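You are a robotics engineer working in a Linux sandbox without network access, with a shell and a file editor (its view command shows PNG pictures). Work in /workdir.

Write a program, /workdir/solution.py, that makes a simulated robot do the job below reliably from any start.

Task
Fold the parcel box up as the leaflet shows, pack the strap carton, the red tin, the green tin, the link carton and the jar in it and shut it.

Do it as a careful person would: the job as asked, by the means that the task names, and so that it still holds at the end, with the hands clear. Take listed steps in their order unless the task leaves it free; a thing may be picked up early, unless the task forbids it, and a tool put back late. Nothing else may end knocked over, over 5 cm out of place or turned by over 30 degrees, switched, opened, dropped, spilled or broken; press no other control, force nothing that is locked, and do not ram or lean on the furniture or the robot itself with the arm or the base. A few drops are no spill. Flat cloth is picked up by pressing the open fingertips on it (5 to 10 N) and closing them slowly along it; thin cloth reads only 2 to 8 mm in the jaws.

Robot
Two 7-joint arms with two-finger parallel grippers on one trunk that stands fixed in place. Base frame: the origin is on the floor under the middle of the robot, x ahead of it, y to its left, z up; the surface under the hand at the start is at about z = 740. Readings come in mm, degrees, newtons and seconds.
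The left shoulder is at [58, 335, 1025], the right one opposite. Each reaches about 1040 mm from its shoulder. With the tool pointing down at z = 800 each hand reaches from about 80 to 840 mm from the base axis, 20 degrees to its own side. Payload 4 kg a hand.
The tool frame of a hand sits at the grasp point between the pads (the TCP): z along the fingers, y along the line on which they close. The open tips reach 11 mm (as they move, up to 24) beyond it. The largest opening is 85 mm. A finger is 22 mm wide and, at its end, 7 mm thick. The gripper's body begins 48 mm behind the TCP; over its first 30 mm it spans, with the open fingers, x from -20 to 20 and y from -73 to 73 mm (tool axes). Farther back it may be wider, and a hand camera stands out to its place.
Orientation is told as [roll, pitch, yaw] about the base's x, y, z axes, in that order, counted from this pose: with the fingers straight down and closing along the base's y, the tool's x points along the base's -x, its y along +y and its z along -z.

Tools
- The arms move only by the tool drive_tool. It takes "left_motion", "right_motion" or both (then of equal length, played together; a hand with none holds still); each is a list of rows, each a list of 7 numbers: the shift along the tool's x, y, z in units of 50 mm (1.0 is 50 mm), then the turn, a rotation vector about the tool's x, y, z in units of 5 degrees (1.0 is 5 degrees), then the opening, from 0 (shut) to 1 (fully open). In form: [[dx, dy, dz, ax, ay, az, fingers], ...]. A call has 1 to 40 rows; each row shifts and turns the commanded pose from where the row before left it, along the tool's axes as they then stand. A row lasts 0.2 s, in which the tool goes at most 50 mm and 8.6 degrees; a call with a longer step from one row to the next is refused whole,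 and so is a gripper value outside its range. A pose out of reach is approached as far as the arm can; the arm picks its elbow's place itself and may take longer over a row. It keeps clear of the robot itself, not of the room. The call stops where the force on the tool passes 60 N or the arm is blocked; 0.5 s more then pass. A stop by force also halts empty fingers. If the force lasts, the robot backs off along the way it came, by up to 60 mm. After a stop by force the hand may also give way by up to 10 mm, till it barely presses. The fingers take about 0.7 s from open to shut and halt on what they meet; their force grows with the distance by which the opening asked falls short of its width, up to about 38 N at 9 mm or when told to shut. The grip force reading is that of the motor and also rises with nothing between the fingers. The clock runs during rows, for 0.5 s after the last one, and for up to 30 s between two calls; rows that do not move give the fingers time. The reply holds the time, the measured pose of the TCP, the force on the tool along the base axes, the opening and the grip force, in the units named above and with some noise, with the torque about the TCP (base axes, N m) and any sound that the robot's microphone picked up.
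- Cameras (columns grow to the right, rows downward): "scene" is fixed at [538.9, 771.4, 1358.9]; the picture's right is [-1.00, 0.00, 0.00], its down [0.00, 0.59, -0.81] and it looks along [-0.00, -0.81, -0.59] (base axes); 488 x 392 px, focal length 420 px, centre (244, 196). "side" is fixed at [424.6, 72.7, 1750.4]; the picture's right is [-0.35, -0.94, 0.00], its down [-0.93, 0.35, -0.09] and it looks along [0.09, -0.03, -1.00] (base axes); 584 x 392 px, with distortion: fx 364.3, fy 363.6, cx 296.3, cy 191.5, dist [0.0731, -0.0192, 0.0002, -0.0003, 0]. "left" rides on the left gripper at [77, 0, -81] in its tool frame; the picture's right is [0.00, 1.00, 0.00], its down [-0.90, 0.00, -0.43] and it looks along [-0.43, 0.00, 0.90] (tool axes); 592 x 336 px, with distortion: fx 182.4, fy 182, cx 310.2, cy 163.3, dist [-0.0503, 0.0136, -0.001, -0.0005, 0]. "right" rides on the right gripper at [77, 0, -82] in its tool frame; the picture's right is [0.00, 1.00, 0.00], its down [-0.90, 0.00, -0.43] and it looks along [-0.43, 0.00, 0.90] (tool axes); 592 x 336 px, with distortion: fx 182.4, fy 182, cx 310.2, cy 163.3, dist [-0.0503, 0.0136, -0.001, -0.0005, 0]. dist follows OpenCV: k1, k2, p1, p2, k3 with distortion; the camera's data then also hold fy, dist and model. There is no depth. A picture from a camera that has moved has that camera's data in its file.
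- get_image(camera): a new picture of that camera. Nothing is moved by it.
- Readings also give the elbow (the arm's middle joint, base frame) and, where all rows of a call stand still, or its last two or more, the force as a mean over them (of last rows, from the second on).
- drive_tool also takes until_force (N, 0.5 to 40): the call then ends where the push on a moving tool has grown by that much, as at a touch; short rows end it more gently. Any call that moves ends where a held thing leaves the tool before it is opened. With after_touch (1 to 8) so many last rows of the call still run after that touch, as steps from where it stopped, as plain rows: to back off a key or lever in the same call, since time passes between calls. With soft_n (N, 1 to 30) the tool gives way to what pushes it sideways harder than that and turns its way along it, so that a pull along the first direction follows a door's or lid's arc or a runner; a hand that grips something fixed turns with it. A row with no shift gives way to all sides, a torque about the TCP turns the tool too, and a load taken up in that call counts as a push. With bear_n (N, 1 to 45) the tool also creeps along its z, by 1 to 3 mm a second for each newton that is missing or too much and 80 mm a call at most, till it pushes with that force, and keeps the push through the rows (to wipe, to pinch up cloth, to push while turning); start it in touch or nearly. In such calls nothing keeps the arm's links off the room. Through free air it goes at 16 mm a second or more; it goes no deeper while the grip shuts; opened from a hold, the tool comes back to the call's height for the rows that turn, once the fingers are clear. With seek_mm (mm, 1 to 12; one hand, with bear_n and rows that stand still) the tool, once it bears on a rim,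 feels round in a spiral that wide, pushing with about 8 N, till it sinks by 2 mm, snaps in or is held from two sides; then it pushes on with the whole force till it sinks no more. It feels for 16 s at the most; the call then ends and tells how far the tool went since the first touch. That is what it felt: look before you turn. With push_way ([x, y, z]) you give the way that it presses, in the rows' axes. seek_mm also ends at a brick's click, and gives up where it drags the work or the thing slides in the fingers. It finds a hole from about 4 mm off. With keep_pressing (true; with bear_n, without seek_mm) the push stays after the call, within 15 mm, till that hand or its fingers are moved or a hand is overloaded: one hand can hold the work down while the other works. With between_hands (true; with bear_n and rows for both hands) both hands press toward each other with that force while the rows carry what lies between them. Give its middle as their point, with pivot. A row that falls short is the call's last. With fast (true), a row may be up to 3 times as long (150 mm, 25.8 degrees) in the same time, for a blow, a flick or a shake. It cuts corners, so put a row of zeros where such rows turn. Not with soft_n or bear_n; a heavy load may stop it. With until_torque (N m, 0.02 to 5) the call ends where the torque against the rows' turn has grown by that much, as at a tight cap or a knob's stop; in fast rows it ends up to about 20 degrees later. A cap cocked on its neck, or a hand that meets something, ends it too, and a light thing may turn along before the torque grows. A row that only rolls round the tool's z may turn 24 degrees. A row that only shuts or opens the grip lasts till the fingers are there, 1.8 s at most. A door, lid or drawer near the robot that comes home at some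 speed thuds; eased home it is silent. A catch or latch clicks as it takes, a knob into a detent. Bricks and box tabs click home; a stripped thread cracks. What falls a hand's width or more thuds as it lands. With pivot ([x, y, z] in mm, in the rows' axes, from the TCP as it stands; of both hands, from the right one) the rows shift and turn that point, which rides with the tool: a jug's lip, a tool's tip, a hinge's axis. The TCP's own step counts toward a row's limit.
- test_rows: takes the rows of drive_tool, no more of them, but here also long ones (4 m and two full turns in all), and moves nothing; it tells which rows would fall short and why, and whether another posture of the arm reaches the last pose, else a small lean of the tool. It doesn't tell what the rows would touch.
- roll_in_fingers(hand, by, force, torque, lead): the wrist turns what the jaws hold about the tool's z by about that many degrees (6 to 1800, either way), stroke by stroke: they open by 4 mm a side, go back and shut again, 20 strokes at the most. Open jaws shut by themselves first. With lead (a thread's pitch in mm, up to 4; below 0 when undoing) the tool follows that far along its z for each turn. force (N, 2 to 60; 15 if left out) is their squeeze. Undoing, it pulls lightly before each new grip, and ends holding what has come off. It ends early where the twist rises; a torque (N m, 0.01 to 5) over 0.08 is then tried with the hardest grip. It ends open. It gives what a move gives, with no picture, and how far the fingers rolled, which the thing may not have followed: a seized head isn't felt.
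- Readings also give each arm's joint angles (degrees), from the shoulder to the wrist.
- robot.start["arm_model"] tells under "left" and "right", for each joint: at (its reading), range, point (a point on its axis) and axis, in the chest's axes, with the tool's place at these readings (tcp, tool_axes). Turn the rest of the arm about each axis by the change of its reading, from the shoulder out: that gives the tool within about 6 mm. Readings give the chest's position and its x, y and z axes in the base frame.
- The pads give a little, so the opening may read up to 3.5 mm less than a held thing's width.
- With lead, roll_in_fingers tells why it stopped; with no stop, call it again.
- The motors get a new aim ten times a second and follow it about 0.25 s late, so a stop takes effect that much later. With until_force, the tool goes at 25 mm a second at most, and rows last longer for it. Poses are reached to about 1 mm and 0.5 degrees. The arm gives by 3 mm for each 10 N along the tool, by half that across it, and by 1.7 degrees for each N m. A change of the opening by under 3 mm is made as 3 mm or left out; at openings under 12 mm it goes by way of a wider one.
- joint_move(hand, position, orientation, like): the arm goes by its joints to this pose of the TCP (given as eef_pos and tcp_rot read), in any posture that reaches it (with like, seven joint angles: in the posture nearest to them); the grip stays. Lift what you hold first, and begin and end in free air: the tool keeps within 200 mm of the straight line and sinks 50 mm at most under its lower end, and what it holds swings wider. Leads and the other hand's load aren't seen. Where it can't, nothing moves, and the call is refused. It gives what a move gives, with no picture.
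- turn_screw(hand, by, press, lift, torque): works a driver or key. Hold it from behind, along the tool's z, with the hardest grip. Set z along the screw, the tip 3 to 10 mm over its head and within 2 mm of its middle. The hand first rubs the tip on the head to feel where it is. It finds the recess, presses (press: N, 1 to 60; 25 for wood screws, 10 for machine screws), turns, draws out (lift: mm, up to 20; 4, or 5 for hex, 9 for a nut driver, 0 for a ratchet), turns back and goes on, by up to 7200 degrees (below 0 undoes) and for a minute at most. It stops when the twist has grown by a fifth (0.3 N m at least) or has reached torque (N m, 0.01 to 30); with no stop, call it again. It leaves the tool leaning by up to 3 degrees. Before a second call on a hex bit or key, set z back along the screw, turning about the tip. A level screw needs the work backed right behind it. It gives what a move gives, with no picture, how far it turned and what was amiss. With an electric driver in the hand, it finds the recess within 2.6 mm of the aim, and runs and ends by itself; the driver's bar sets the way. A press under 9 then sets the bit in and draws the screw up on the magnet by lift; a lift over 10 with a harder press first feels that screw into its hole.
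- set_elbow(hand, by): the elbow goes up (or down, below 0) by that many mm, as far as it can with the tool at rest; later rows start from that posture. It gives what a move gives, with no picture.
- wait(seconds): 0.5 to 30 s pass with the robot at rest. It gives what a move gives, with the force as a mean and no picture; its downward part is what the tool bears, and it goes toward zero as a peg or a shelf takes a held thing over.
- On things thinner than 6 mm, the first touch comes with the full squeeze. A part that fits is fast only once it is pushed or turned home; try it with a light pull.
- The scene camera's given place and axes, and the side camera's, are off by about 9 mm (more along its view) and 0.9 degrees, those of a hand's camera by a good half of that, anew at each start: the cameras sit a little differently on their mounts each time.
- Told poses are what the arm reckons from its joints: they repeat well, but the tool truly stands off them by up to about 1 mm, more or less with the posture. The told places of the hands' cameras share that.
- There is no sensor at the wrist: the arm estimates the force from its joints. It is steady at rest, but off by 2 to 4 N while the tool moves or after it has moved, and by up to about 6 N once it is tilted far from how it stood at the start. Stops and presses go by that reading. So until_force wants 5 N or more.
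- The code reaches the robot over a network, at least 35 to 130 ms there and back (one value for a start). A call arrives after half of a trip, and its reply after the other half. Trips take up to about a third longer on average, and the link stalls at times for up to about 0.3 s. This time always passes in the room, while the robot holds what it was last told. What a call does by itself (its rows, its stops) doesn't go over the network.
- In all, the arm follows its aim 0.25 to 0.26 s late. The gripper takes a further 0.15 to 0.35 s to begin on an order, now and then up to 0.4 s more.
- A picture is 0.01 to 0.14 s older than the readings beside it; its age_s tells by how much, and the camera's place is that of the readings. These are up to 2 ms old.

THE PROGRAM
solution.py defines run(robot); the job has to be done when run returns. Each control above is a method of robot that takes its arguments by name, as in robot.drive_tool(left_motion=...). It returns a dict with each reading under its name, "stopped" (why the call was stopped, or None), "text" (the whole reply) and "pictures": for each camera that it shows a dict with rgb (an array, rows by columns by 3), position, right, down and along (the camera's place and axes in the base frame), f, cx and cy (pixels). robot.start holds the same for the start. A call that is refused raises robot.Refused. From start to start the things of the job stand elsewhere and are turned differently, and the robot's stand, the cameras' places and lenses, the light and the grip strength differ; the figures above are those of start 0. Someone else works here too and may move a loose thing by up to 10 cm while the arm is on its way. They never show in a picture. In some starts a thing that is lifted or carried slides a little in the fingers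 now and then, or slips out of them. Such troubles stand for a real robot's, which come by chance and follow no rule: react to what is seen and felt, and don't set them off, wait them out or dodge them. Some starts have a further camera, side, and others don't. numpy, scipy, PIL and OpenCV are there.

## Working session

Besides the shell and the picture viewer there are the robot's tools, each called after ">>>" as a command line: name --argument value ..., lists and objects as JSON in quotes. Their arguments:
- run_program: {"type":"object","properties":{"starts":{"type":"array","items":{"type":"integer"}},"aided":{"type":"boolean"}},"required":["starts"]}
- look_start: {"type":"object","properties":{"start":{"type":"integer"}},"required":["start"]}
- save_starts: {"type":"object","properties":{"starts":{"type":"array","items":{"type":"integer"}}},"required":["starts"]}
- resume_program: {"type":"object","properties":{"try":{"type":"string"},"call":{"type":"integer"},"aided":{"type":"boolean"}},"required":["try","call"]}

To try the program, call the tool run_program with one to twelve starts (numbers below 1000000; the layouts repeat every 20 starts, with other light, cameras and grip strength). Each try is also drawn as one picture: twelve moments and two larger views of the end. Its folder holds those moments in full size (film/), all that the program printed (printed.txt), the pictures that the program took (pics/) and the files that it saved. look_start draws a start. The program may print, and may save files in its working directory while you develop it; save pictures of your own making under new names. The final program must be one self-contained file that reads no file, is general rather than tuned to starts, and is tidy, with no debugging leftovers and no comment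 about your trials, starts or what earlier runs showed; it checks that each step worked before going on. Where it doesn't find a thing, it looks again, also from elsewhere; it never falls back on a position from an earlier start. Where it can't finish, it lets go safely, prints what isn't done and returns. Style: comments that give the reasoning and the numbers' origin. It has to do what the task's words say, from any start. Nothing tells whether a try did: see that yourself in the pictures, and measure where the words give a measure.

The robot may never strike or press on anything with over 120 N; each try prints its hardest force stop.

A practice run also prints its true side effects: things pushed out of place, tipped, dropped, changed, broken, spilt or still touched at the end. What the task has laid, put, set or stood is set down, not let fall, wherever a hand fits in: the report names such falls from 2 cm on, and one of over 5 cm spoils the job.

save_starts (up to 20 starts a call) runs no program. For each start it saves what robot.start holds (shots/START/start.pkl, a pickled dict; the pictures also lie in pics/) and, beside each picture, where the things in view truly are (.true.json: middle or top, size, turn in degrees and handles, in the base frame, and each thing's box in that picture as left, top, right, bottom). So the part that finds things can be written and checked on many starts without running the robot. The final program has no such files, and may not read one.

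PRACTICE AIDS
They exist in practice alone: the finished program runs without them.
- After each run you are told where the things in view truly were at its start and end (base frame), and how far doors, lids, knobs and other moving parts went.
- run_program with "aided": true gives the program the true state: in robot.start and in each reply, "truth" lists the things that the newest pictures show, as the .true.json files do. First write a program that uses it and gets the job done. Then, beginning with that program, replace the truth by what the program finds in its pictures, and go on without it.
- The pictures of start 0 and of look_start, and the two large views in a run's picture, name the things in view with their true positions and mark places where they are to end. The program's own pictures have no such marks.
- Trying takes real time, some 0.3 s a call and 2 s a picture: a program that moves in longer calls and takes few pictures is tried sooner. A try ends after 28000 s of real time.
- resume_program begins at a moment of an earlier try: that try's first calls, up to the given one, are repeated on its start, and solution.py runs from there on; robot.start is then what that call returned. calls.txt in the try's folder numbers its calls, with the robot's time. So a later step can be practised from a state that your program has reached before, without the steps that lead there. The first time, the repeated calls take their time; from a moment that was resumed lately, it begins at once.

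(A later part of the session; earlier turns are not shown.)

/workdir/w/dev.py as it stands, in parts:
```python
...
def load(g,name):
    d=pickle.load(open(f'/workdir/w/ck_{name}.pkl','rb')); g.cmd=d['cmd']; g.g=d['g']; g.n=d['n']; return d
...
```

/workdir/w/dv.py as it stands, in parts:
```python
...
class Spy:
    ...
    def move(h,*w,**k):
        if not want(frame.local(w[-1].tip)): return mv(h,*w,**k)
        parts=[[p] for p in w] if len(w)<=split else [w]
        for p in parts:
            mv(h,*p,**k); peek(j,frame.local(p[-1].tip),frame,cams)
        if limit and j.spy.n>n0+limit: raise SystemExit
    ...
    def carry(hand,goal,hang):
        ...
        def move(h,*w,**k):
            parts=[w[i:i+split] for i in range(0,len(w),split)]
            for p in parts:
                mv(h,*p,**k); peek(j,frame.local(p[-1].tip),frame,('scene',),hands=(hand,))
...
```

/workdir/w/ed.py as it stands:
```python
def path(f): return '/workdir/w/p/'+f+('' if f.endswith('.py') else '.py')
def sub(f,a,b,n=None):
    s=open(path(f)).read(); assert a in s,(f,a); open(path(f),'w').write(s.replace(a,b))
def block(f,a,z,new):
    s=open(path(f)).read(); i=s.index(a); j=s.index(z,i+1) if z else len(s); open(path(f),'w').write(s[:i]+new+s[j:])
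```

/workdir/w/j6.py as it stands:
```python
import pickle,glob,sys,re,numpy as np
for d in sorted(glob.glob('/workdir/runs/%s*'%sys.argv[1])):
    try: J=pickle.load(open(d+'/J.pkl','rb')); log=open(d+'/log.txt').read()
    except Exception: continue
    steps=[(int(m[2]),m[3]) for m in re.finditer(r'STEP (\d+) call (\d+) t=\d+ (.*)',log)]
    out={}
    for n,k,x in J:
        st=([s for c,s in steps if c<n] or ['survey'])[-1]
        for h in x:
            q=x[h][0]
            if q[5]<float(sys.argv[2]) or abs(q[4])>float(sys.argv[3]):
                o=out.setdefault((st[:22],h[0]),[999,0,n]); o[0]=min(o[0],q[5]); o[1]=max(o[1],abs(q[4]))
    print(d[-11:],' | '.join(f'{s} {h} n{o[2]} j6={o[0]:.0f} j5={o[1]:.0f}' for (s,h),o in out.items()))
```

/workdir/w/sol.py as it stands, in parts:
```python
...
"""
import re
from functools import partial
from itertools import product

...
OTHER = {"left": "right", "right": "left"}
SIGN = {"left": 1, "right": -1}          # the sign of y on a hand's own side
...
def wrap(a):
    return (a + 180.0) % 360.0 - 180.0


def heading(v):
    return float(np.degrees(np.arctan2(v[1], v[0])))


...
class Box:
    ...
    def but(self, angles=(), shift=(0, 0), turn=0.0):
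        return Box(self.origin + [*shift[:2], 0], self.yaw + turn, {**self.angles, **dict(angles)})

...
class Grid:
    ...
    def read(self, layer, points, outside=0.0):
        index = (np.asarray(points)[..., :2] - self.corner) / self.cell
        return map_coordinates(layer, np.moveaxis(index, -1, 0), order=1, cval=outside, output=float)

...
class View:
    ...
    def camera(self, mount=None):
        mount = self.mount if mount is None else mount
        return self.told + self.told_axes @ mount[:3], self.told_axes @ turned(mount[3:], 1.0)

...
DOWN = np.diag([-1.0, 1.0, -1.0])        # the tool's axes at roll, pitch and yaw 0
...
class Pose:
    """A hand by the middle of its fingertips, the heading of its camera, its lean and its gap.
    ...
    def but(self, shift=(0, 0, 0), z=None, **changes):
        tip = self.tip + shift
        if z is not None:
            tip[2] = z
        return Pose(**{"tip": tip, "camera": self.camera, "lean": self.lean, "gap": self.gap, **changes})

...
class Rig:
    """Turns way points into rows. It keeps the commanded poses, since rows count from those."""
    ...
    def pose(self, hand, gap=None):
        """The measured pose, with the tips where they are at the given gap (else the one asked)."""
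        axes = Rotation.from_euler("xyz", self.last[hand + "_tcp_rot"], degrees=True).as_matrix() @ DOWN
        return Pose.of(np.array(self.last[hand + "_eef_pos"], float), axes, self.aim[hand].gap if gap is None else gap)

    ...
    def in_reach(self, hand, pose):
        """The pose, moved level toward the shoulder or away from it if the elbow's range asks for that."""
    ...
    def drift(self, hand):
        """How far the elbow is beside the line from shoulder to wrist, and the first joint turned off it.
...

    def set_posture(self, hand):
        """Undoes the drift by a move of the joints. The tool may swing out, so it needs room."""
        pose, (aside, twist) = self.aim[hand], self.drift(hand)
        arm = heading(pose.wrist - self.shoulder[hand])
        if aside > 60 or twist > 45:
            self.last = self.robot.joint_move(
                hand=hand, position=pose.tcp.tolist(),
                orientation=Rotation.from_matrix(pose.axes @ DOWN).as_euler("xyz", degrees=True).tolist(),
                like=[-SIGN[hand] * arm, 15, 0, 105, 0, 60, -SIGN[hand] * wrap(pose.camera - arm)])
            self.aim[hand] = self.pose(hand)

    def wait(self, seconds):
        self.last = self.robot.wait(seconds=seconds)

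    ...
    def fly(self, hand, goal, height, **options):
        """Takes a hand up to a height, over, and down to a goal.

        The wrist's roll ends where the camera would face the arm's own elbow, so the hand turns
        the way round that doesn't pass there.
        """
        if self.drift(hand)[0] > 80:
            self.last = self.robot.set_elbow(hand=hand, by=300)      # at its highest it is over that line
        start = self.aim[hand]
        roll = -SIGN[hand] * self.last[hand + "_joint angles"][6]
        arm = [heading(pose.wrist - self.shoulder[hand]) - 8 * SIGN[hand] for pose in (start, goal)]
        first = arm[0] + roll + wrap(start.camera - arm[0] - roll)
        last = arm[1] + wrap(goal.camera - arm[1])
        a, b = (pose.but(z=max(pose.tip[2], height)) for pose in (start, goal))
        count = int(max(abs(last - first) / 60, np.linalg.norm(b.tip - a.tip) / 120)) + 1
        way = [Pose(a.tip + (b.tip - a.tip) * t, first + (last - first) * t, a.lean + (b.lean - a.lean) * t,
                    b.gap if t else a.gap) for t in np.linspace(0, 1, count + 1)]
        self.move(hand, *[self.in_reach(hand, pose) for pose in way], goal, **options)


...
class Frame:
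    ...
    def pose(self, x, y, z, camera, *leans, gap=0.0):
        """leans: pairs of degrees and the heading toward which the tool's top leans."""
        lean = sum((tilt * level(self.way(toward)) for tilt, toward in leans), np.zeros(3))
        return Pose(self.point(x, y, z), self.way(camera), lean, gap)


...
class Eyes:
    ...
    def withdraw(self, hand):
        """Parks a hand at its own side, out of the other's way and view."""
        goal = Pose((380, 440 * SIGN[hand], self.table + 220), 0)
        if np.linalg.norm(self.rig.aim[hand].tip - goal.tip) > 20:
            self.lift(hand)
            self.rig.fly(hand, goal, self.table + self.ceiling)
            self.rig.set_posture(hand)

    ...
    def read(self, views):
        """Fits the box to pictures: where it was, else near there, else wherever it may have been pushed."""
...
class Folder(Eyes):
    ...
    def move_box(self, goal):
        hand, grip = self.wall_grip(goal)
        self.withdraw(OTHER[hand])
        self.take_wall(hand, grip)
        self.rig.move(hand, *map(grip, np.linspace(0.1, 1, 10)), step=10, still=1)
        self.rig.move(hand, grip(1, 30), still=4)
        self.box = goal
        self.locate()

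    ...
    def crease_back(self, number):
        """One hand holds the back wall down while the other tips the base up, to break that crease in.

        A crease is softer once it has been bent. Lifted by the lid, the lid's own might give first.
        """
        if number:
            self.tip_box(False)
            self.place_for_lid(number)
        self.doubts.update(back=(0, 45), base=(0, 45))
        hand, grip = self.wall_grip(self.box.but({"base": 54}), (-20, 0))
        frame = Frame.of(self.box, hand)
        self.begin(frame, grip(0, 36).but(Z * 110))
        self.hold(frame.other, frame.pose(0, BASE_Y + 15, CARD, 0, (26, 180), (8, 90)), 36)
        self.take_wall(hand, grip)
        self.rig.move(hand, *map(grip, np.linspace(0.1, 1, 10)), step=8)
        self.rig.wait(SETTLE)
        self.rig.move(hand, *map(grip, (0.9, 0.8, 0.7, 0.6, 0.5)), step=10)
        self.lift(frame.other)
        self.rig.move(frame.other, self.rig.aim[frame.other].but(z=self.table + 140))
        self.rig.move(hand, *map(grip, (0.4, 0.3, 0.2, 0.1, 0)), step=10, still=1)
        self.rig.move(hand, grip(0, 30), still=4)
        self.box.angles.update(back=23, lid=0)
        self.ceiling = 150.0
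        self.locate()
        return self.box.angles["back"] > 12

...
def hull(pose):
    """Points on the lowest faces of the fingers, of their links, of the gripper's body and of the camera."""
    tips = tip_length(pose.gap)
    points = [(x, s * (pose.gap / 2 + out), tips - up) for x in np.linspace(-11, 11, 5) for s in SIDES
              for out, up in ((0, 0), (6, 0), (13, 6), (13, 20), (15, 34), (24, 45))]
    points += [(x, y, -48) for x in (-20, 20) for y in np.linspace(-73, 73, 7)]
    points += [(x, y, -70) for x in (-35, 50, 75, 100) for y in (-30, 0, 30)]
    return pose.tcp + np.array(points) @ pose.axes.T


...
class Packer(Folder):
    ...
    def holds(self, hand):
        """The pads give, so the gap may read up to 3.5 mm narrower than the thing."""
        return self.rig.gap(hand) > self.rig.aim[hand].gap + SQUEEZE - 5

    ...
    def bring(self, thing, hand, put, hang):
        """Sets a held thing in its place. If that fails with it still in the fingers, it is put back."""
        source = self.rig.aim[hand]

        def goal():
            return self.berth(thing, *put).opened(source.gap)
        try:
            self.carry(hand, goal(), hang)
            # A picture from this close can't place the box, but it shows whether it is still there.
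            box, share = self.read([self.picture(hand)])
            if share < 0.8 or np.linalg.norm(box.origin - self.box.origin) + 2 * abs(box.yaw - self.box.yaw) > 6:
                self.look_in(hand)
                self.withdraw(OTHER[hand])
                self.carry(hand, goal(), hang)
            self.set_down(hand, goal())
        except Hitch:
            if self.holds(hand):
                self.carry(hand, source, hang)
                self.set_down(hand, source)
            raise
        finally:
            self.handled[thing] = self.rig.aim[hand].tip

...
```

>>> run_program --starts '[95,99,122]' --aided true

```text
start 95: the program ran to its end; ended at 1288 s after 547 calls; force stops 0; side effects: none; picture: runs/143_start95/film.png
truly, at the start (base frame, mm): parcel box middle [437.0, 57.0, 741.0], turned -95.0 degrees; strap carton middle [599.0, 278.0, 749.0], turned -159.0 degrees; parcel box inside top [439.0, 56.0, 743.0], turned -95.0 degrees; red tin middle [541.0, 365.0, 752.0], turned 39.0 degrees; green tin middle [501.0, -251.0, 752.0], turned 13.0 degrees; link carton middle [364.0, -200.0, 749.0], turned -8.0 degrees; jar middle [454.0, -135.0, 754.0], turned 7.0 degrees; parcel box right back ear middle [515.0, -79.0, 741.0], turned to 0.0 degrees (shut 90.0, open 0.0); parcel box left back ear middle [539.0, 175.0, 741.0], turned to 0.0 degrees (shut 90.0, open 0.0); parcel box left side middle [450.0, 184.0, 741.0], turned to 0.0 degrees (shut 90.0, open 0.0); dish middle [480.0, 475.0, 747.0], turned -90.0 degrees; parcel box right lid wing middle [604.0, -78.0, 741.0], turned to 0.0 degrees (shut 90.0, open 0.0); parcel box right side middle [425.0, -71.0, 741.0], turned to 0.0 degrees (shut 90.0, open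 0.0); parcel box left lid wing middle [627.0, 157.0, 741.0], turned to 0.0 degrees (shut 90.0, open 0.0); parcel box left front ear middle [357.0, 193.0, 741.0], turned to -0.0 degrees (shut 90.0, open 0.0); tail strap middle [377.0, 511.0, 759.0], turned -90.0 degrees
truly, at the end (base frame, mm): parcel box middle [429.0, 18.0, 741.0], turned -87.0 degrees; strap carton middle [404.0, 55.0, 752.0], turned 94.0 degrees; parcel box inside top [431.0, 19.0, 743.0], turned -87.0 degrees; red tin middle [452.0, 68.0, 755.0], turned 42.0 degrees; green tin middle [459.0, -30.0, 755.0], turned 1.0 degrees; link carton middle [407.0, -36.0, 752.0], turned 3.0 degrees; jar middle [462.0, 17.0, 757.0], turned 161.0 degrees; tail strap middle [377.0, 511.0, 759.0], turned -90.0 degrees; buckle strap middle [333.0, 513.0, 759.0], turned -90.0 degrees; strap rest middle [355.0, 510.0, 748.0], turned -90.0 degrees; dish middle [480.0, 475.0, 747.0], turned -90.0 degrees; sanding block middle [360.0, 640.0, 751.0], turned -10.0 degrees; deep steel case middle [472.0, 700.0, 768.0], turned -90.0 degrees; parcel box left side middle [423.0, 125.0, 763.0], turned to 89.7 degrees (shut 90.0, open 0.0); parcel box left lid wing middle [428.0, 120.0, 766.0], turned to 93.4 degrees (shut 90.0, open 0.0); watch leaflet middle [653.0, 680.0, 873.0], turned -90.0 degrees
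truly, parts that move: parcel box right back ear turns from 90 (shut) to 0 (open) degrees: 0 at the start, -29.3 to 143.9 on the way, 89.3 at the end; parcel box left back ear turns from 90 (shut) to 0 (open) degrees: 0 at the start, -41 to 143.3 on the way, 89.3 at the end; parcel box left side turns from 90 (shut) to 0 (open) degrees: 0 at the start, 0 to 149.8 on the way, 89.7 at the end; parcel box right lid wing turns from 90 (shut) to 0 (open) degrees: 0 at the start, 0 to 159.5 on the way, 92.6 at the end; parcel box right side turns from 90 (shut) to 0 (open) degrees: 0 at the start, 0 to 146.9 on the way, 89.6 at the end; parcel box left lid wing turns from 90 (shut) to 0 (open) degrees: 0 at the start, 0 to 160.5 on the way, 93.4 at the end; parcel box left front ear turns from 90 (shut) to 0 (open) degrees: -0 at the start, -41.1 to 141.7 on the way, 89.5 at the end; parcel box back wall turns from 90 (shut) to 0 (open) degrees: -0 at the start, -0 to 90.6 on the way, 87.2 at the end

start 99: the program ran to its end; ended at 1359 s after 574 calls; force stops 1, the hardest at 60 N; side effects: none; picture: runs/143_start99/film.png
truly, at the start (base frame, mm): parcel box middle [435.0, -126.0, 741.0], turned -79.0 degrees; strap carton middle [691.0, 123.0, 749.0], turned 96.0 degrees; parcel box inside top [437.0, -125.0, 743.0], turned -79.0 degrees; red tin middle [548.0, 149.0, 752.0], turned 99.0 degrees; green tin middle [593.0, -340.0, 752.0], turned 118.0 degrees; link carton middle [448.0, -445.0, 749.0], turned -126.0 degrees; jar middle [512.0, -373.0, 754.0], turned 35.0 degrees; parcel box left side middle [412.0, 0.0, 741.0], turned to 0.0 degrees (shut 90.0, open 0.0); parcel box left front ear middle [320.0, -17.0, 741.0],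 turned to -0.0 degrees (shut 90.0, open 0.0); parcel box left back ear middle [500.0, 17.0, 741.0], turned to 0.0 degrees (shut 90.0, open 0.0); parcel box front wall middle [346.0, -142.0, 741.0], turned to -0.0 degrees (shut 90.0, open 0.0); parcel box wall top middle [322.0, -147.0, 741.0], turned to -0.0 degrees (shut 90.0, open 0.0); parcel box inner wall middle [298.0, -152.0, 741.0], turned to -0.0 degrees (shut 90.0, open 0.0); parcel box right side middle [459.0, -252.0, 741.0], turned to 0.0 degrees (shut 90.0, open 0.0); parcel box back wall middle [524.0, -109.0, 741.0], turned to -0.0 degrees (shut 90.0, open 0.0); parcel box right front ear middle [368.0, -269.0, 741.0], turned to -0.0 degrees (shut 90.0, open 0.0)
truly, at the end (base frame, mm): parcel box middle [410.0, -59.0, 741.0], turned -90.0 degrees; strap carton middle [387.0, -17.0, 752.0], turned 91.0 degrees; parcel box inside top [412.0, -59.0, 743.0], turned -90.0 degrees; red tin middle [435.0, -10.0, 755.0], turned 100.0 degrees; green tin middle [436.0, -110.0, 755.0], turned 118.0 degrees; link carton middle [385.0, -112.0, 752.0], turned -180.0 degrees; jar middle [441.0, -60.0, 757.0], turned 125.0 degrees; buckle strap middle [383.0, 363.0, 759.0], turned -90.0 degrees; sanding block middle [410.0, 490.0, 751.0], turned -10.0 degrees; tail strap middle [427.0, 361.0, 759.0], turned -90.0 degrees; strap rest middle [405.0, 360.0, 748.0], turned -90.0 degrees; deep steel case middle [522.0, 550.0, 768.0], turned -90.0 degrees; dish middle [530.0, 325.0, 747.0], turned -90.0 degrees; parcel box right side middle [411.0, -166.0, 763.0], turned to 89.7 degrees (shut 90.0, open 0.0); parcel box right lid wing middle [416.0, -161.0, 765.0], turned to 91.1 degrees (shut 90.0, open 0.0); watch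 leaflet middle [704.0, 530.0, 873.0], turned -90.0 degrees
truly, parts that move: parcel box left side turns from 90 (shut) to 0 (open) degrees: 0 at the start, 0 to 151.8 on the way, 89.9 at the end; parcel box left front ear turns from 90 (shut) to 0 (open) degrees: -0 at the start, -48.6 to 143.5 on the way, 89.5 at the end; parcel box left back ear turns from 90 (shut) to 0 (open) degrees: 0 at the start, -48.6 to 147.3 on the way, 89.3 at the end; parcel box front wall turns from 90 (shut) to 0 (open) degrees: -0 at the start, -0.1 to 90.7 on the way, 89.3 at the end; parcel box wall top turns from 90 (shut) to 0 (open) degrees: -0 at the start, -0 to 98.8 on the way, 91.4 at the end; parcel box inner wall turns from 90 (shut) to 0 (open) degrees: -0 at the start, -0 to 108.8 on the way, 87.7 at the end; parcel box right side turns from 90 (shut) to 0 (open) degrees: 0 at the start, 0 to 149.6 on the way, 89.7 at the end; parcel box back wall turns from 90 (shut) to 0 (open) degrees: -0 at the start, -0.2 to 90.6 on the way, 50.4 at the end
creasing the back wall: stopped in row 6 (right hand): the force on the tool passed its limit at 60 N (the readings are from after the stop); the commanded pose is now the measured one

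start 122: the program ran to its end; ended at 671 s after 269 calls; force stops 0; side effects: none; picture: runs/143_start122/film.png
truly, at the start (base frame, mm): parcel box middle [509.0, 23.0, 741.0], turned -74.0 degrees; strap carton middle [637.0, 303.0, 749.0], turned -151.0 degrees; parcel box inside top [510.0, 23.0, 743.0], turned -74.0 degrees; red tin middle [532.0, 242.0, 752.0], turned -88.0 degrees; green tin middle [499.0, -276.0, 752.0], turned -107.0 degrees; link carton middle [689.0, -167.0, 749.0], turned 116.0 degrees; jar middle [600.0, -259.0, 754.0], turned 49.0 degrees; parcel box right front ear middle [456.0, -126.0, 741.0], turned to -0.0 degrees (shut 90.0, open 0.0); parcel box right side middle [545.0, -100.0, 741.0], turned to 0.0 degrees (shut 90.0, open 0.0); parcel box left side middle [473.0, 146.0, 741.0], turned to 0.0 degrees (shut 90.0, open 0.0); parcel box left front ear middle [384.0, 119.0, 741.0], turned to -0.0 degrees (shut 90.0, open 0.0); parcel box right back ear middle [631.0, -74.0, 741.0], turned to 0.0 degrees (shut 90.0, open 0.0); parcel box left back ear middle [559.0, 171.0, 741.0], turned to 0.0 degrees (shut 90.0, open 0.0); parcel box front wall middle [422.0, -3.0, 741.0], turned to -0.0 degrees (shut 90.0, open 0.0); parcel box wall top middle [398.0, -10.0, 741.0], turned to -0.0 degrees (shut 90.0, open 0.0); parcel box inner wall middle [374.0, -17.0, 741.0], turned to 0.0 degrees (shut 90.0, open 0.0)
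truly, at the end (base frame, mm): parcel box middle [411.0, 8.0, 741.0], turned -89.0 degrees; strap carton middle [637.0, 303.0, 749.0], turned -151.0 degrees; parcel box inside top [412.0, 8.0, 743.0], turned -89.0 degrees; red tin middle [532.0, 242.0, 752.0], turned -88.0 degrees; green tin middle [499.0, -276.0, 752.0], turned -107.0 degrees; link carton middle [689.0, -167.0, 749.0], turned 116.0 degrees; jar middle [600.0, -259.0, 754.0], turned 49.0 degrees; parcel box lid flap middle [654.0, 14.0, 812.0], turned to -0.0 degrees (shut 90.0, open 0.0); parcel box left lid wing middle [578.0, 130.0, 783.0], turned to 0.1 degrees (shut 90.0, open 0.0); parcel box lid middle [579.0, 12.0, 782.0], turned to -0.5 degrees (shut 90.0, open 0.0); parcel box left back ear middle [477.0, 92.0, 763.0], turned to 84.4 degrees (shut 90.0, open 0.0); parcel box right lid wing middle [584.0, -106.0, 783.0], turned to 0.2 degrees (shut 90.0, open 0.0); parcel box back wall middle [500.0, 10.0, 750.0], turned to 22.5 degrees (shut 90.0, open 0.0); parcel box right back ear middle [481.0, -73.0, 763.0], turned to 84.0 degrees (shut 90.0, open 0.0); box leaflet middle [906.0, -5.0, 873.0], turned -100.0 degrees; parcel box left side middle [408.0, 115.0, 763.0], turned to 90.0 degrees (shut 90.0, open 0.0)
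truly, parts that move: parcel box right front ear turns from 90 (shut) to 0 (open) degrees: -0 at the start, -27.9 to 141.9 on the way, 89.5 at the end; parcel box right side turns from 90 (shut) to 0 (open) degrees: 0 at the start, 0 to 146.4 on the way, 89.1 at the end; parcel box left side turns from 90 (shut) to 0 (open) degrees: 0 at the start, 0 to 146.6 on the way, 90 at the end; parcel box left front ear turns from 90 (shut) to 0 (open) degrees: -0 at the start, -27.9 to 140.4 on the way, 89.5 at the end; parcel box right back ear turns from 90 (shut) to 0 (open) degrees: 0 at the start, -27.9 to 145.4 on the way, 84 at the end; parcel box left back ear turns from 90 (shut) to 0 (open) degrees: 0 at the start, -27.9 to 144.3 on the way, 84.4 at the end; parcel box front wall turns from 90 (shut) to 0 (open) degrees: -0 at the start, -0.1 to 91.2 on the way, 89.3 at the end; parcel box wall top turns from 90 (shut) to 0 (open) degrees: -0 at the start, -0 to 98.7 on the way, 89.5 at the end
raising the back wall: a pose is out of reach
raising the back wall: a pose is out of reach
raising the back wall: a pose is out of reach
raising the back wall: a pose is out of reach
raising the back wall: a pose is out of reach
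raising the back wall: a pose is out of reach
FAILED raising the back wall did not work
```

```bash
cd /workdir/w; ./lq 143; python3 j6.py 143 0 80; cat > jv2.py <<'E'
import pickle,glob,sys,numpy as np
np.set_printoptions(precision=0,suppress=True,linewidth=200)
d=glob.glob('/workdir/runs/%s*'%sys.argv[1])[0]
last=None
for n,k,x in pickle.load(open(d+'/J.pkl','rb')):
    if int(sys.argv[3])<=n<=int(sys.argv[4]):
        q=x[sys.argv[2]]
        if last is None or np.abs(np.array(q[0])-last).max()>1: print(n,k[:6],np.array(q[0]),np.array(q[1]),np.array(q[2]),np.array(q[3]))
        last=np.array(q[0])
E
grep STEP ../runs/143_start122/log.txt; python3 jv2.py 143_start122 left 215 265; echo; python3 jv2.py 143_start122 right 215 265
```

```text
== /workdir/runs/143_start122
STEP 9 call 252 t=632 raising the back wall []
   TXT 260 left hand out of reach, approached as far as the arm can: row 7 (row 7: joint 5, 7 at its end (1 is at the shoulder); short by 0.0 mm and 7.0 degrees)
 HITCH a pose is out of reach ['line 1411, in swing_lid', 'line 846, in travel', 'line 552, in fly']
   TXT 264 left hand out of reach, approached as far as the arm can: row 2 (row 2: joint 5, 7 at its end (1 is at the shoulder); short by 27.0 mm and 4.0 degrees)
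   TXT 265 left hand out of reach, approached as far as the arm can: row 2 (row 2: joint 5, 7 at its end (1 is at the shoulder); short by 27.0 mm and 4.0 degrees)
   TXT 266 left hand out of reach, approached as far as the arm can: row 2 (row 2: joint 5, 7 at its end (1 is at the shoulder); short by 27.0 mm and 4.0 degrees)
   TXT 267 left hand out of reach, approached as far as the arm can: row 2 (row 2: joint 5, 7 at its end (1 is at the shoulder); short by 26.0 mm and 4.0 degrees)
   TXT 268 left hand out of reach, approached as far as the arm can: row 2 (row 2: joint 5, 7 at its end (1 is at the shoulder); short by 26.0 mm and 4.0 degrees)
FAILED raising the back wall did not work
   TXT 269 left hand out of reach, approached as far as the arm can: row 2 (row 2: joint 5, 7 at its end (1 is at the shoulder); short by 9.0 mm and 2.0 degrees)
HITCH at end a pose is out of reach
END 671.0
== /workdir/runs/143_start95
END 1287.9
== /workdir/runs/143_start99
STEP 8 call 225 t=570 creasing the back wall []
   TXT 243 stopped in row 6 (right hand): the force on the tool passed its limit at 60 N (the readings are from after the stop); the commanded pose is now the measured one
 HITCH stopped in row 6 (right hand): the force on the tool passed its limit at 60 N (the readings are from after the stop); the commanded pose is now the measured one ['line 1328, in crease_back']
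  pic31 n249 share 0.96 box [403.2 -52.8] 270.5 err [-0.8  0.8] -0.5 FE+=95(90) back=3 base=0
 RETRY 1
END 1359.1
43_start122 creasing the back wall l n234 j6=-79 j5=164 | raising the back wall  l n253 j6=-96 j5=175
143_start95 creasing the back wall l n241 j6=-15 j5=58
143_start99 folding a wing [-1] r n303 j6=-3 j5=14 | standing the box on it r n395 j6=-7 j5=35
STEP 1 call 23 t=64 folding a side [-1]
STEP 2 call 51 t=131 folding a side [1]
STEP 3 call 79 t=199 folding two ears [1]
STEP 4 call 111 t=291 folding two ears [-1]
STEP 5 call 142 t=379 sliding the box []
STEP 6 call 163 t=423 folding the front []
STEP 7 call 206 t=528 sliding the box []
STEP 8 call 227 t=573 creasing the back wall []
STEP 9 call 252 t=632 raising the back wall []
216 drive_ [ 14.   9.  39. 111.  -6.  63.  27.] [ 128.  319. 1440.] [379. 440. 985.] [   0.   -0. -180.]
217 drive_ [ 39.  41.  26.  95. -22.  49.  -5.] [ 281.  158. 1339.] [514. 135. 822.] [  -0.   -0. -179.]
218 drive_ [ 39.  41.  26.  95. -22.  48.  -5.] [ 280.  159. 1340.] [516. 134. 821.] [   0.    0. -179.]
219 drive_ [ 38.  45.  25.  97. -25.  44.  -2.] [ 297.  149. 1321.] [515. 135. 783.] [   0.    0. -179.]
221 drive_ [ 48.  38.  24. 113. -26.  34.  -7.] [ 239.  143. 1357.] [416. 115. 786.] [   0.    1. -179.]
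223 drive_ [ 49.  36.  25. 112. -24.  36.  -8.] [ 231.  145. 1362.] [416. 116. 799.] [  -0.    0. -179.]
224 drive_ [ 64.  35.  30.  77. -18.  72. -34.] [ 171.  111. 1367.] [416. -61. 959.] [   0.    0. -180.]
226 drive_ [ 58.  23.  33.  97. -14.  63. -22.] [ 155.  188. 1410.] [414.  79. 959.] [   0.    0. -180.]
228 drive_ [ 94.  20.  55. 134.   9.  14. -54.] [  57.  178. 1417.] [375. 115. 890.] [   0.   27. -179.]
233 set_el [ 88.  18.  46. 134.  23.  15. -68.] [  71.  193. 1423.] [375. 115. 891.] [   0.   27. -179.]
234 drive_ [ 82.  32.  42. 138.  20.  -2. -69.] [ 101.  104. 1377.] [376. 114. 818.] [   0.   27. -179.]
236 drive_ [ 80.  40.  40. 139.  18. -11. -70.] [ 116.   61. 1343.] [375. 114. 781.] [   0.   27. -179.]
238 drive_ [ 12.  50. -19.  76.   2.  80. -29.] [ 377.  270. 1295.] [448. 116. 848.] [   0.  -28. -179.]
240 drive_ [ 22.  32. -13. 112.  11.  38. -43.] [ 268.  251. 1382.] [403. 115. 824.] [  -0.   -0. -179.]
243 drive_ [ 82.  40.  42. 139.  29. -10. -82.] [ 106.   59. 1344.] [374. 114. 785.] [   0.   27. -179.]
245 drive_ [ 84.  38.  43. 140.  29.  -8. -81.] [  97.   72. 1355.] [366. 115. 796.] [   0.   27. -179.]
248 set_el [ 62.  32.  12. 139. -65. -16.  13.] [ 171.  135. 1380.] [366. 115. 796.] [   0.   27. -179.]
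249 drive_ [  31.   36.  -30.   70. -162.  -79.  120.] [ 272.  210. 1368.] [ 425.  -60. 1000.] [   0.    0. -180.]
251 drive_ [   9.   25.  -38.   89. -164.  -71.  130.] [ 232.  310. 1408.] [ 422.   79. 1000.] [   0.    0. -180.]
253 drive_ [  19.   58.  -33.   30. -153.  -96.  143.] [ 396.  219. 1253.] [648.  36. 981.] [   0.    0. -178.]
259 drive_ [  18.   57.  -28.   31. -156.  -94. -141.] [ 395.  225. 1257.] [662.  52. 979.] [ -1.   0. 108.]
260 drive_ [  23.   55.   -5.   31. -175.  -92. -175.] [ 379.  199. 1266.] [665.  55. 979.] [ -1.   1. 149.]

216 drive_ [ -7.   9.  13. 110.  -2.  62.  22.] [ 123. -344. 1441.] [ 382. -440.  984.] [   0.   -0. -180.]
229 drive_ [ 10.  50. -21.  91. -18.  41.  81.] [ 375. -283. 1300.] [494.  -0. 801.] [ -9.  26. -91.]
230 drive_ [ 10.  52. -21.  91. -17.  38.  82.] [ 388. -281. 1284.] [493.  -0. 775.] [ -9.  26. -91.]
241 drive_ [  8.  52. -22.  90. -17.  39.  83.] [ 387. -288. 1286.] [498.  -5. 782.] [ -9.  26. -90.]
242 drive_ [  9.  40. -21.  86. -17.  54.  77.] [ 328. -294. 1347.] [498.  -5. 902.] [ -8.  26. -90.]
246 drive_ [  8.  40. -21.  84. -17.  56.  77.] [ 324. -298. 1351.] [501. -11. 915.] [ -9.  26. -90.]
247 drive_ [ -9.   8.  12. 109.  -2.  62.  22.] [ 122. -345. 1441.] [ 382. -439.  984.] [  -0.   -0. -180.]
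255 drive_ [ 14.  40. -25. 117. -23.  15.  81.] [ 320. -272. 1351.] [384.   7. 802.] [ -0.  25. -88.]
256 drive_ [ 14.  44. -26. 117. -22.  10.  82.] [ 343. -268. 1330.] [385.   8. 775.] [ -0.  25. -88.]
257 drive_ [ 13.  45. -27. 117. -22.   9.  82.] [ 348. -268. 1325.] [384.   8. 769.] [  0.  25. -88.]
261 drive_ [ 12.  43. -27. 118. -21.  11.  82.] [ 339. -277. 1335.] [386.   2. 782.] [  0.  25. -88.]
262 set_el [ 30.  39.  -2. 118. -66.  23. 123.] [ 293. -204. 1352.] [386.   2. 782.] [  0.  25. -88.]
263 drive_ [ 24.  11.  51. 110.  -9.  63.  31.] [ 140. -303. 1437.] [ 383. -440.  984.] [   0.   -0. -180.]
```

```bash
cd /workdir/w; sed -n '/STEP 7/,/STEP 9/p' ../runs/143_start99/log.txt | cut -c1-200;  python3 jv2.py 143_start99 left 225 246; echo; python3 jv2.py 143_start99 right 225 246; echo;  python3 jv2.py 143_start99 left 250 275; echo; python3 jv2.py 143_start99 right 250 275
cat > /workdir/solution.py <<'E'
import sys; sys.path.insert(0,'/workdir/w')
from sol import *
def run(robot):
    rig=Rig(robot); h='left'
    def show(): print(rig.last['time_s'],rig.last[h+'_joint angles'],rig.last[h+'_eef_pos'],rig.last['stopped'],[l for l in rig.last['text'].split('\n') if not l.startswith(('time_s','left_','right_','chest'))])
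    show()
    for goal in (rig.aim[h].but(z=1060),Pose((420,250,1060),0),Pose((380,440,960),0)):
        arm = heading(goal.wrist - rig.shoulder[h])
        try:
            rig.last=robot.joint_move(hand=h, position=goal.tcp.tolist(),
                orientation=Rotation.from_matrix(goal.axes @ DOWN).as_euler("xyz", degrees=True).tolist(),
                like=[-SIGN[h] * arm, 15, 0, 105, 0, 60, -SIGN[h] * wrap(goal.camera - arm)])
            show()
        except robot.Refused as e: print('refused',e)
E
```

```text
STEP 7 call 205 t=526 sliding the box []
  pic29 n225 share 1.00 box [404.9 -52.2] 270.8 err [-1.2  1.1] 0.2 FE+=95(90)
STEP 8 call 225 t=570 creasing the back wall []
   TXT 236 stopped in row 12 (right hand): the held thing left the tool; the commanded pose is now the measured one
   TXT 243 stopped in row 6 (right hand): the force on the tool passed its limit at 60 N (the readings are from after the stop); the commanded pose is now the measured one
 HITCH stopped in row 6 (right hand): the force on the tool passed its limit at 60 N (the readings are from after the stop); the commanded pose is now the measured one ['File "/workdir/w/sol.py", line
  pic31 n249 share 0.96 box [403.2 -52.8] 270.5 err [-0.8  0.8] -0.5 FE+=95(90) back=3 base=0
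 RETRY 1
  pic37 n282 share 0.99 box [404.5 -53.8] 270.9 err [-0.8  0.5] 0.1 FE+=95(90) back=26 base=0
STEP 9 call 282 t=699 raising the back wall []
226 drive_ [ -1.   8.  20. 110.  -3.  62.  23.] [ 123.  337. 1441.] [380. 439. 983.] [   0.    0. -180.]
228 drive_ [ 16.  50. -17.  88. -22.  40.  79.] [ 369.  245. 1298.] [492. -41. 800.] [ 9. 26. 93.]
229 drive_ [ 16.  53. -17.  89. -22.  37.  80.] [ 382.  243. 1282.] [492. -41. 774.] [ 9. 26. 93.]
241 drive_ [ 15.  52. -18.  89. -21.  37.  81.] [ 381.  252. 1285.] [496. -36. 781.] [ 8. 26. 92.]
242 drive_ [ 16.  41. -17.  84. -21.  52.  74.] [ 324.  261. 1345.] [496. -36. 900.] [ 8. 26. 92.]
245 drive_ [ -4.   8.  17. 110.  -3.  62.  23.] [ 123.  340. 1441.] [381. 440. 983.] [  0.  -0. 180.]

226 drive_ [ 67.  15.  40. 127.  -7.  29. -23.] [ 111. -228. 1430.] [ 380. -158.  894.] [  -0.   13. -179.]
233 drive_ [ 54.  26.  26. 132. -18.  14. -13.] [ 172. -184. 1403.] [ 382. -159.  821.] [   0.   14. -179.]
234 drive_ [ 47.  32.  18. 134. -21.   5. -11.] [ 215. -172. 1383.] [ 382. -160.  783.] [   0.   14. -179.]
236 drive_ [ 32.  39.  17.  98. -18.  61.  -6.] [ 290. -191. 1349.] [ 418. -158.  827.] [   0.  -17. -179.]
238 drive_ [ 23.  58.  14.  65. -18.  98.  -6.] [ 392. -196. 1246.] [ 455. -158.  843.] [   0.  -40. -179.]
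240 drive_ [ 33.  37.  17. 103. -17.  55.  -6.] [ 276. -194. 1359.] [ 409. -159.  823.] [   0.  -13. -179.]
243 drive_ [ 50.  27.  21. 133. -18.   8. -14.] [ 190. -186. 1398.] [ 389. -159.  810.] [  -1.   15. -180.]
244 drive_ [ 53.  25.  25. 133. -17.  12. -15.] [ 172. -191. 1406.] [ 386. -159.  824.] [  -1.   15. -180.]
246 drive_ [ 64.  32.  32.  84. -17.  69. -30.] [ 163. -132. 1382.] [413.  18. 958.] [  0.  -0. 180.]

250 drive_ [ -4.   8.  17. 110.  -3.  62.  23.] [ 123.  340. 1441.] [381. 440. 983.] [  0.  -0. 180.]
252 drive_ [25. 22. -9. 81.  3. 78. 56.] [ 204.  268. 1415.] [ 454.   90. 1038.] [ 0.  0. 90.]
254 drive_ [ 45.  31.   8.  66.  -5.  84. -37.] [ 218.  181. 1385.] [ 460.  -13. 1038.] [  0.  -0. 180.]
256 drive_ [  2.   9.  24. 110.  -4.  62.  24.] [ 126.  334. 1440.] [381. 440. 984.] [   0.   -0. -180.]
262 drive_ [ 20.  49. -10.  88. -29.  42.  84.] [ 358.  224. 1302.] [490. -42. 800.] [ 9. 26. 93.]
263 drive_ [ 20.  52. -11.  89. -29.  39.  86.] [ 371.  223. 1287.] [491. -41. 774.] [ 9. 26. 93.]
272 drive_ [ 19.  51. -11.  89. -30.  40.  87.] [ 370.  228. 1291.] [493. -36. 781.] [ 9. 26. 93.]
273 drive_ [ 20.  40.  -9.  84. -26.  54.  78.] [ 314.  242. 1349.] [494. -36. 901.] [ 9. 26. 93.]

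250 drive_ [ 55.  20.  34.  99. -12.  65. -18.] [ 149. -213. 1419.] [ 416. -122.  974.] [  0.   0. 180.]
251 drive_ [ 22.  10.  47. 111.  -8.  63.  29.] [ 133. -309. 1439.] [ 380. -440.  985.] [  0.  -0. 180.]
252 drive_ [ 24.  10.  50. 111.  -8.  63.  30.] [ 135. -305. 1438.] [ 381. -440.  985.] [  0.  -0. 180.]
257 drive_ [38. 16. 25. 90. -7. 76. 78.] [ 158. -261. 1428.] [ 454. -195. 1039.] [ -0.  -0. -90.]
259 drive_ [ 56.  25.  40.  81. -16.  80. -16.] [ 166. -184. 1405.] [ 460.  -91. 1038.] [   0.   -0. -180.]
261 drive_ [ 68.  15.  41. 128.  -7.  29. -23.] [ 110. -225. 1429.] [ 379. -160.  893.] [   0.   14. -180.]
266 drive_ [ 55.  26.  27. 132. -17.  13. -15.] [ 170. -183. 1403.] [ 379. -160.  820.] [   0.   14. -180.]
267 drive_ [ 48.  31.  18. 134. -20.   5. -13.] [ 212. -170. 1383.] [ 379. -160.  783.] [   0.   14. -180.]
269 drive_ [ 23.  58.  16.  66. -20.  99.  -5.] [ 391. -193. 1246.] [ 453. -159.  846.] [   0.  -40. -180.]
271 drive_ [ 34.  37.  19. 103. -18.  56.  -5.] [ 275. -189. 1358.] [ 409. -159.  824.] [   0.  -14. -180.]
274 drive_ [ 49.  31.  19. 134. -22.   5. -12.] [ 208. -170. 1384.] [ 377. -160.  784.] [   0.   14. -180.]
```

>>> resume_program --try "141_start95" --call 272

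```text
start 95: the program ran to its end; ended at 707 s after 3 calls; force stops 0; side effects: none; picture: runs/144_start95/film.png
truly, at the start (base frame, mm): parcel box middle [437.0, 57.0, 741.0], turned -95.0 degrees; strap carton middle [599.0, 278.0, 749.0], turned -159.0 degrees; parcel box inside top [439.0, 56.0, 743.0], turned -95.0 degrees; red tin middle [541.0, 365.0, 752.0], turned 39.0 degrees; green tin middle [501.0, -251.0, 752.0], turned 13.0 degrees; link carton middle [364.0, -200.0, 749.0], turned -8.0 degrees; jar middle [454.0, -135.0, 754.0], turned 7.0 degrees; parcel box right back ear middle [515.0, -79.0, 741.0], turned to 0.0 degrees (shut 90.0, open 0.0); parcel box left back ear middle [539.0, 175.0, 741.0], turned to 0.0 degrees (shut 90.0, open 0.0); parcel box left side middle [450.0, 184.0, 741.0], turned to 0.0 degrees (shut 90.0, open 0.0); dish middle [480.0, 475.0, 747.0], turned -90.0 degrees; parcel box right lid wing middle [604.0, -78.0, 741.0], turned to 0.0 degrees (shut 90.0, open 0.0); parcel box right side middle [425.0, -71.0, 741.0], turned to 0.0 degrees (shut 90.0, open 0.0); parcel box left lid wing middle [627.0, 157.0, 741.0], turned to 0.0 degrees (shut 90.0, open 0.0); parcel box left front ear middle [357.0, 193.0, 741.0], turned to -0.0 degrees (shut 90.0, open 0.0); tail strap middle [377.0, 511.0, 759.0], turned -90.0 degrees
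truly, at the end (base frame, mm): parcel box middle [417.0, 17.0, 741.0], turned -88.0 degrees; strap carton middle [599.0, 278.0, 749.0], turned -159.0 degrees; parcel box inside top [419.0, 17.0, 743.0], turned -88.0 degrees; red tin middle [541.0, 365.0, 752.0], turned 39.0 degrees; green tin middle [501.0, -251.0, 752.0], turned 13.0 degrees; link carton middle [364.0, -200.0, 749.0], turned -8.0 degrees; jar middle [454.0, -135.0, 754.0], turned 7.0 degrees; tail strap middle [377.0, 511.0, 759.0], turned -90.0 degrees; buckle strap middle [333.0, 513.0, 759.0], turned -90.0 degrees; strap rest middle [355.0, 510.0, 748.0], turned -90.0 degrees; dish middle [480.0, 475.0, 747.0], turned -90.0 degrees; sanding block middle [360.0, 640.0, 751.0], turned -10.0 degrees; parcel box left side middle [414.0, 123.0, 763.0], turned to 90.0 degrees (shut 90.0, open 0.0); parcel box left lid wing middle [561.0, 139.0, 819.0], turned to 0.0 degrees (shut 90.0, open 0.0); watch leaflet middle [653.0, 680.0, 873.0], turned -90.0 degrees; parcel box right side middle [421.0, -90.0, 763.0], turned to 89.2 degrees (shut 90.0, open 0.0)
truly, parts that move: parcel box right back ear turns from 90 (shut) to 0 (open) degrees: 0 at the start, 0 to 85.4 on the way, 85.4 at the end; parcel box left back ear turns from 90 (shut) to 0 (open) degrees: 0 at the start, 0 to 86.2 on the way, 86.2 at the end; parcel box left side turns from 90 (shut) to 0 (open) degrees: 0 at the start, 0 to 90 on the way, 90 at the end; parcel box right lid wing turns from 90 (shut) to 0 (open) degrees: 0 at the start, 0 to 0.1 on the way, 0.1 at the end; parcel box right side turns from 90 (shut) to 0 (open) degrees: 0 at the start, 0 to 89.2 on the way, 89.2 at the end; parcel box left lid wing turns from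 90 (shut) to 0 (open) degrees: 0 at the start, 0 to 0 on the way, 0 at the end; parcel box left front ear turns from 90 (shut) to 0 (open) degrees: -0 at the start, -0 to -0 on the way, -0 at the end; parcel box lid flap turns from 90 (shut) to 0 (open) degrees: 1.4 at the start, 1.4 to 1.4 on the way, 1.4 at the end
690.0 [37.6, 35.3, -7.8, 56.3, -175.4, -88.7, -175.1] [476.9, -36.1, 1051.9] None ['left hand out of reach, approached as far as the arm can: row 3 (row 3: joint 5, 7 at its end (1 is at the shoulder); short by 4.0 mm and 4.0 degrees)', "left joints allow a turn about the tool's z of: [360.0, 0.0]"]
702.1 [46.8, 35.1, 13.3, 50.7, -7.8, 95.1, 12.2] [477.1, -35.7, 1084.3] None []
704.6 [13.0, 7.7, 0.8, 91.0, -0.2, 80.9, -12.2] [420.0, 250.1, 1084.3] None []
707.0 [-18.0, 8.2, 1.6, 109.9, -0.4, 61.7, 19.7] [379.5, 440.5, 983.6] None []
```

```bash
cd /workdir/w; python3 - <<'E'
import glob,re,collections
C=collections.Counter(); N=collections.Counter()
for d in sorted(glob.glob('/workdir/runs/1[0-4]*')):
    try: log=open(d+'/log.txt').read()
    except: continue
    st=None
    for l in log.split('\n'):
        if l.startswith('STEP'): st=re.sub(r'STEP \d+ call \d+ t=\d+ ','',l); N[st]+=1; c0=int(l.split()[3]); continue
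        if 'TXT' in l and 'left the tool' in l and st and 'packing' not in st:
            C[st]+=1
            if d[-20:].split('/')[-1][:3] in ('140','143') and any(k in st for k in ('sliding','creasing','standing','wing [-1]')): print(d[-12:],st,int(l.split()[1])-c0,l[:70])
for k in C: print(k,C[k],N[k])
E
grep -n "" ../runs/141_start99/calls.txt | sed -n 470,600p | awk '{printf "%s %s %s; ",$1,$2,substr($4,1,3)}'; ls ../runs/141_start99/pics | tail -130 | grep png | tr '\n' ' '
```

```text
/143_start99 creasing the back wall [] 11    TXT 236 stopped in row 12 (right hand): the held thing left the too
folding two ears [1] 4 42
folding the front [] 17 42
shutting the lid [] 25 52
folding a side [-1] 1 42
folding a side [1] 4 42
folding two ears [-1] 3 42
folding a wing [1] 4 44
folding a wing [-1] 1 46
creasing the back wall [] 1 16
470:470 1104.8 dri; 471:471 1106.8 dri; 472:472 1108.2 dri; 473:473 1109.9 dri; 474:474 1112.0 dri; 475:475 1113.0 dri; 476:476 1116.9 dri; 477:477 1117.0 get; 478:478 1119.4 dri; 479:479 1119.5 get; 480:480 1122.4 dri; 481:481 1125.9 dri; 482:482 1125.9 get; 483:483 1129.4 dri; 484:484 1129.4 get; 485:485 1133.4 dri; 486:486 1133.5 get; 487:487 1136.9 dri; 488:488 1140.3 dri; 489:489 1140.4 get; 490:490 1143.8 dri; 491:491 1143.8 get; 492:492 1147.8 dri; 493:493 1147.9 get; 494:494 1152.0 dri; 495:495 1152.1 get; 496:496 1160.0 dri; 497:497 1160.1 get; 498:498 1161.3 set; 499:499 1169.9 dri; 500:500 1173.0 dri; 501:501 1173.1 get; 502:502 1177.5 dri; 503:503 1177.6 get; 504:504 1182.0 dri; 505:505 1182.1 get; 506:506 1186.5 dri; 507:507 1186.5 get; 508:508 1191.0 dri; 509:509 1191.0 get; 510:510 1203.1 dri; 511:511 1209.7 dri; 512:512 1210.5 dri; 513:513 1212.9 dri; 514:514 1214.8 dri; 515:515 1216.2 dri; 516:516 1217.0 dri; 517:517 1220.3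 dri; 518:518 1221.7 dri; 519:519 1221.8 get; 520:520 1223.5 set; 521:521 1228.1 dri; 522:522 1228.2 get; 523:523 1230.7 dri; 524:524 1230.8 get; 525:525 1233.2 dri; 526:526 1233.2 get; 527:527 1236.6 dri; 528:528 1236.7 get; 529:529 1239.0 dri; 530:530 1239.1 get; 531:531 1243.8 dri; 532:532 1243.9 get; 533:533 1246.3 dri; 534:534 1246.4 get; 535:535 1251.8 dri; 536:536 1253.2 dri; 537:537 1253.9 dri; 538:538 1257.2 dri; 539:539 1259.4 dri; 540:540 1261.2 dri; 541:541 1262.2 dri; 542:542 1265.3 dri; 543:543 1265.4 get; 544:544 1267.8 dri; 545:545 1267.9 get; 546:546 1270.8 dri; 547:547 1274.2 dri; 548:548 1274.3 get; 549:549 1277.7 dri; 550:550 1277.7 get; 551:551 1281.7 dri; 552:552 1281.8 get; 553:553 1285.3 dri; 554:554 1288.7 dri; 555:555 1288.8 get; 556:556 1292.1 dri; 557:557 1292.2 get; 558:558 1296.2 dri; 559:559 1296.3 get; 560:560 1299.7 dri; 561:561 1299.8 get; 562:562 1306.8 dri; 563:563 1306.9 get; 564:564 1308.1 set; 565:565 1312.5 dri; 566:566 1312.5 get; 567:567 1316.9 dri; 568:568 1317.0 get; 569:569 1321.4 dri; 570:570 1321.5 get; 571:571 1325.9 dri; 572:572 1326.0 get; 573:573 1330.3 dri; 574:574 1330.4 get; 575:575 1341.7 dri; 576:576 1347.8 dri; 577:577 1353.4 dri; 578:578 1354.3 dri; 579:579 1356.7 dri; 580:580 1358.7 dri; 581:581 1360.1 dri; 582:582 1360.8 dri; 583:583 1364.2 dri; 584:584 1365.6 dri; 585:585 1365.7 get; 586:586 1370.3 dri; 587:587 1370.4 get; 588:588 1374.5 dri; 589:589 1378.4 dri; 590:590 1378.5 get; 591:591 1380.9 dri; 592:592 1381.0 get; 593:593 1384.3 dri; 594:594 1384.4 get; 595:595 1386.8 dri; 596:596 1386.8 get; 597:597 1391.5 dri; 598:598 1391.6 get; 599:599 1394.0 dri; 600:600 1394.0 get; 628_right.png 630_right.png 632_right.png 643_left.png 646_left.png 649_right.png 651_right.png 653_right.png 655_right.png 657_right.png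 659_right.png 663_right.png 665_right.png 667_right.png 669_right.png 671_right.png 673_right.png 675_right.png 677_right.png 679_right.png 681_right.png 683_right.png 685_right.png 688_right.png 690_right.png 692_right.png 694_right.png 696_right.png 698_right.png 700_right.png 702_right.png 704_right.png 706_right.png 708_right.png 710_right.png 712_right.png 714_right.png 716_right.png 718_right.png 720_right.png 722_right.png 724_right.png 726_right.png 728_right.png 730_right.png 732_right.png 734_right.png 737_right.png 739_right.png 741_right.png 743_right.png 745_right.png 747_right.png 749_right.png 751_right.png 753_right.png 755_right.png 757_right.png 759_right.png 761_right.png 763_right.png 765_right.png 767_right.png 769_right.png 771_right.png 
```

```bash
cd /workdir/w; python3 - <<'E'
from ed import *
sub('a_model','import re\n','import re\nfrom contextlib import suppress\n')
block('c_rig','    def set_posture(self, hand):','    def wait(self','''    def repose(self, hand, pose):
        """Takes a hand to a pose by its joints, with the elbow up. The tool may swing out, so it needs room."""
        arm = heading(pose.wrist - self.shoulder[hand])
        self.last = self.robot.joint_move(
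            hand=hand, position=pose.tcp.tolist(),
            orientation=Rotation.from_matrix(pose.axes @ DOWN).as_euler("xyz", degrees=True).tolist(),
            like=[-SIGN[hand] * arm, 15, 0, 105, 0, 60, -SIGN[hand] * wrap(pose.camera - arm)])
        self.aim[hand] = self.pose(hand)

    def undo_drift(self, hand):
        aside, twist = self.drift(hand)
        if aside > 60 or twist > 45:
            self.repose(hand, self.aim[hand])

''')
sub('d_job','set_posture','undo_drift')
sub('c_rig','''        if self.drift(hand)[0] > 80:
            self.last = self.robot.set_elbow(hand=hand, by=300)      # at its highest it is over that line
''','''        bend = self.last[hand + "_joint angles"][5]  # of the wrist; the hands' leans take it to about -20
        if bend < -35:                               # it has flipped, and would run into its joints' ends
            clear = self.in_reach(hand, self.aim[hand].but(z=max(self.aim[hand].tip[2], height + 150)))
            with suppress(Hitch):
                self.move(hand, clear)
            self.repose(hand, clear)
        elif bend > 25 and self.drift(hand)[0] > 80:     # a straighter wrist would spin round, and might flip
            self.last = self.robot.set_elbow(hand=hand, by=300)      # at its highest it is over the arm's line
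''')
sub('e_fold','''*map(grip, np.linspace(0.1, 1, 10)), step=10, still=1)''','''*map(grip, np.linspace(0.1, 1, 10)), step=10, still=1, laden=True)''')
sub('e_fold','''*map(grip, np.linspace(0.1, 1, 10)), step=8)''','''*map(grip, np.linspace(0.1, 1, 10)), step=8, laden=True)''')
sub('e_fold','''(0.9, 0.8, 0.7, 0.6, 0.5)), step=10)''','''(0.9, 0.8, 0.7, 0.6, 0.5)), step=10, laden=True)''')
sub('e_fold','''(0.4, 0.3, 0.2, 0.1, 0)), step=10, still=1)''','''(0.4, 0.3, 0.2, 0.1, 0)), step=10, still=1, laden=True)''')
sub('f_pack','''    """Points on the lowest faces of the fingers, of their links, of the gripper's body and of the camera."""
''','''    """Points on the lowest faces of the fingers, of their links, of the gripper's body and of the camera.

    The gap between the fingertips counts too: a wall in it would be gripped along with the thing.
    """
''')
sub('f_pack','''    points += [(x, y, -48)''','''    points += [(x, y * pose.gap, tips) for x in (-11, 0, 11) for y in np.linspace(-0.4, 0.4, 11)]
    points += [(x, y, -48)''')
sub('f_pack','''            if self.holds(hand):
                self.carry(hand, source, hang)''','''            if self.holds(hand):
                self.withdraw(OTHER[hand])
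                self.carry(hand, source, hang)''')
E
sed -i 's/set_posture/undo_drift/g' dv.py; ./mk 143_start122 9 "stop_at(j,'folding a wing')"
```

```text
STEP 9 call 252 t=632 raising the back wall []
```

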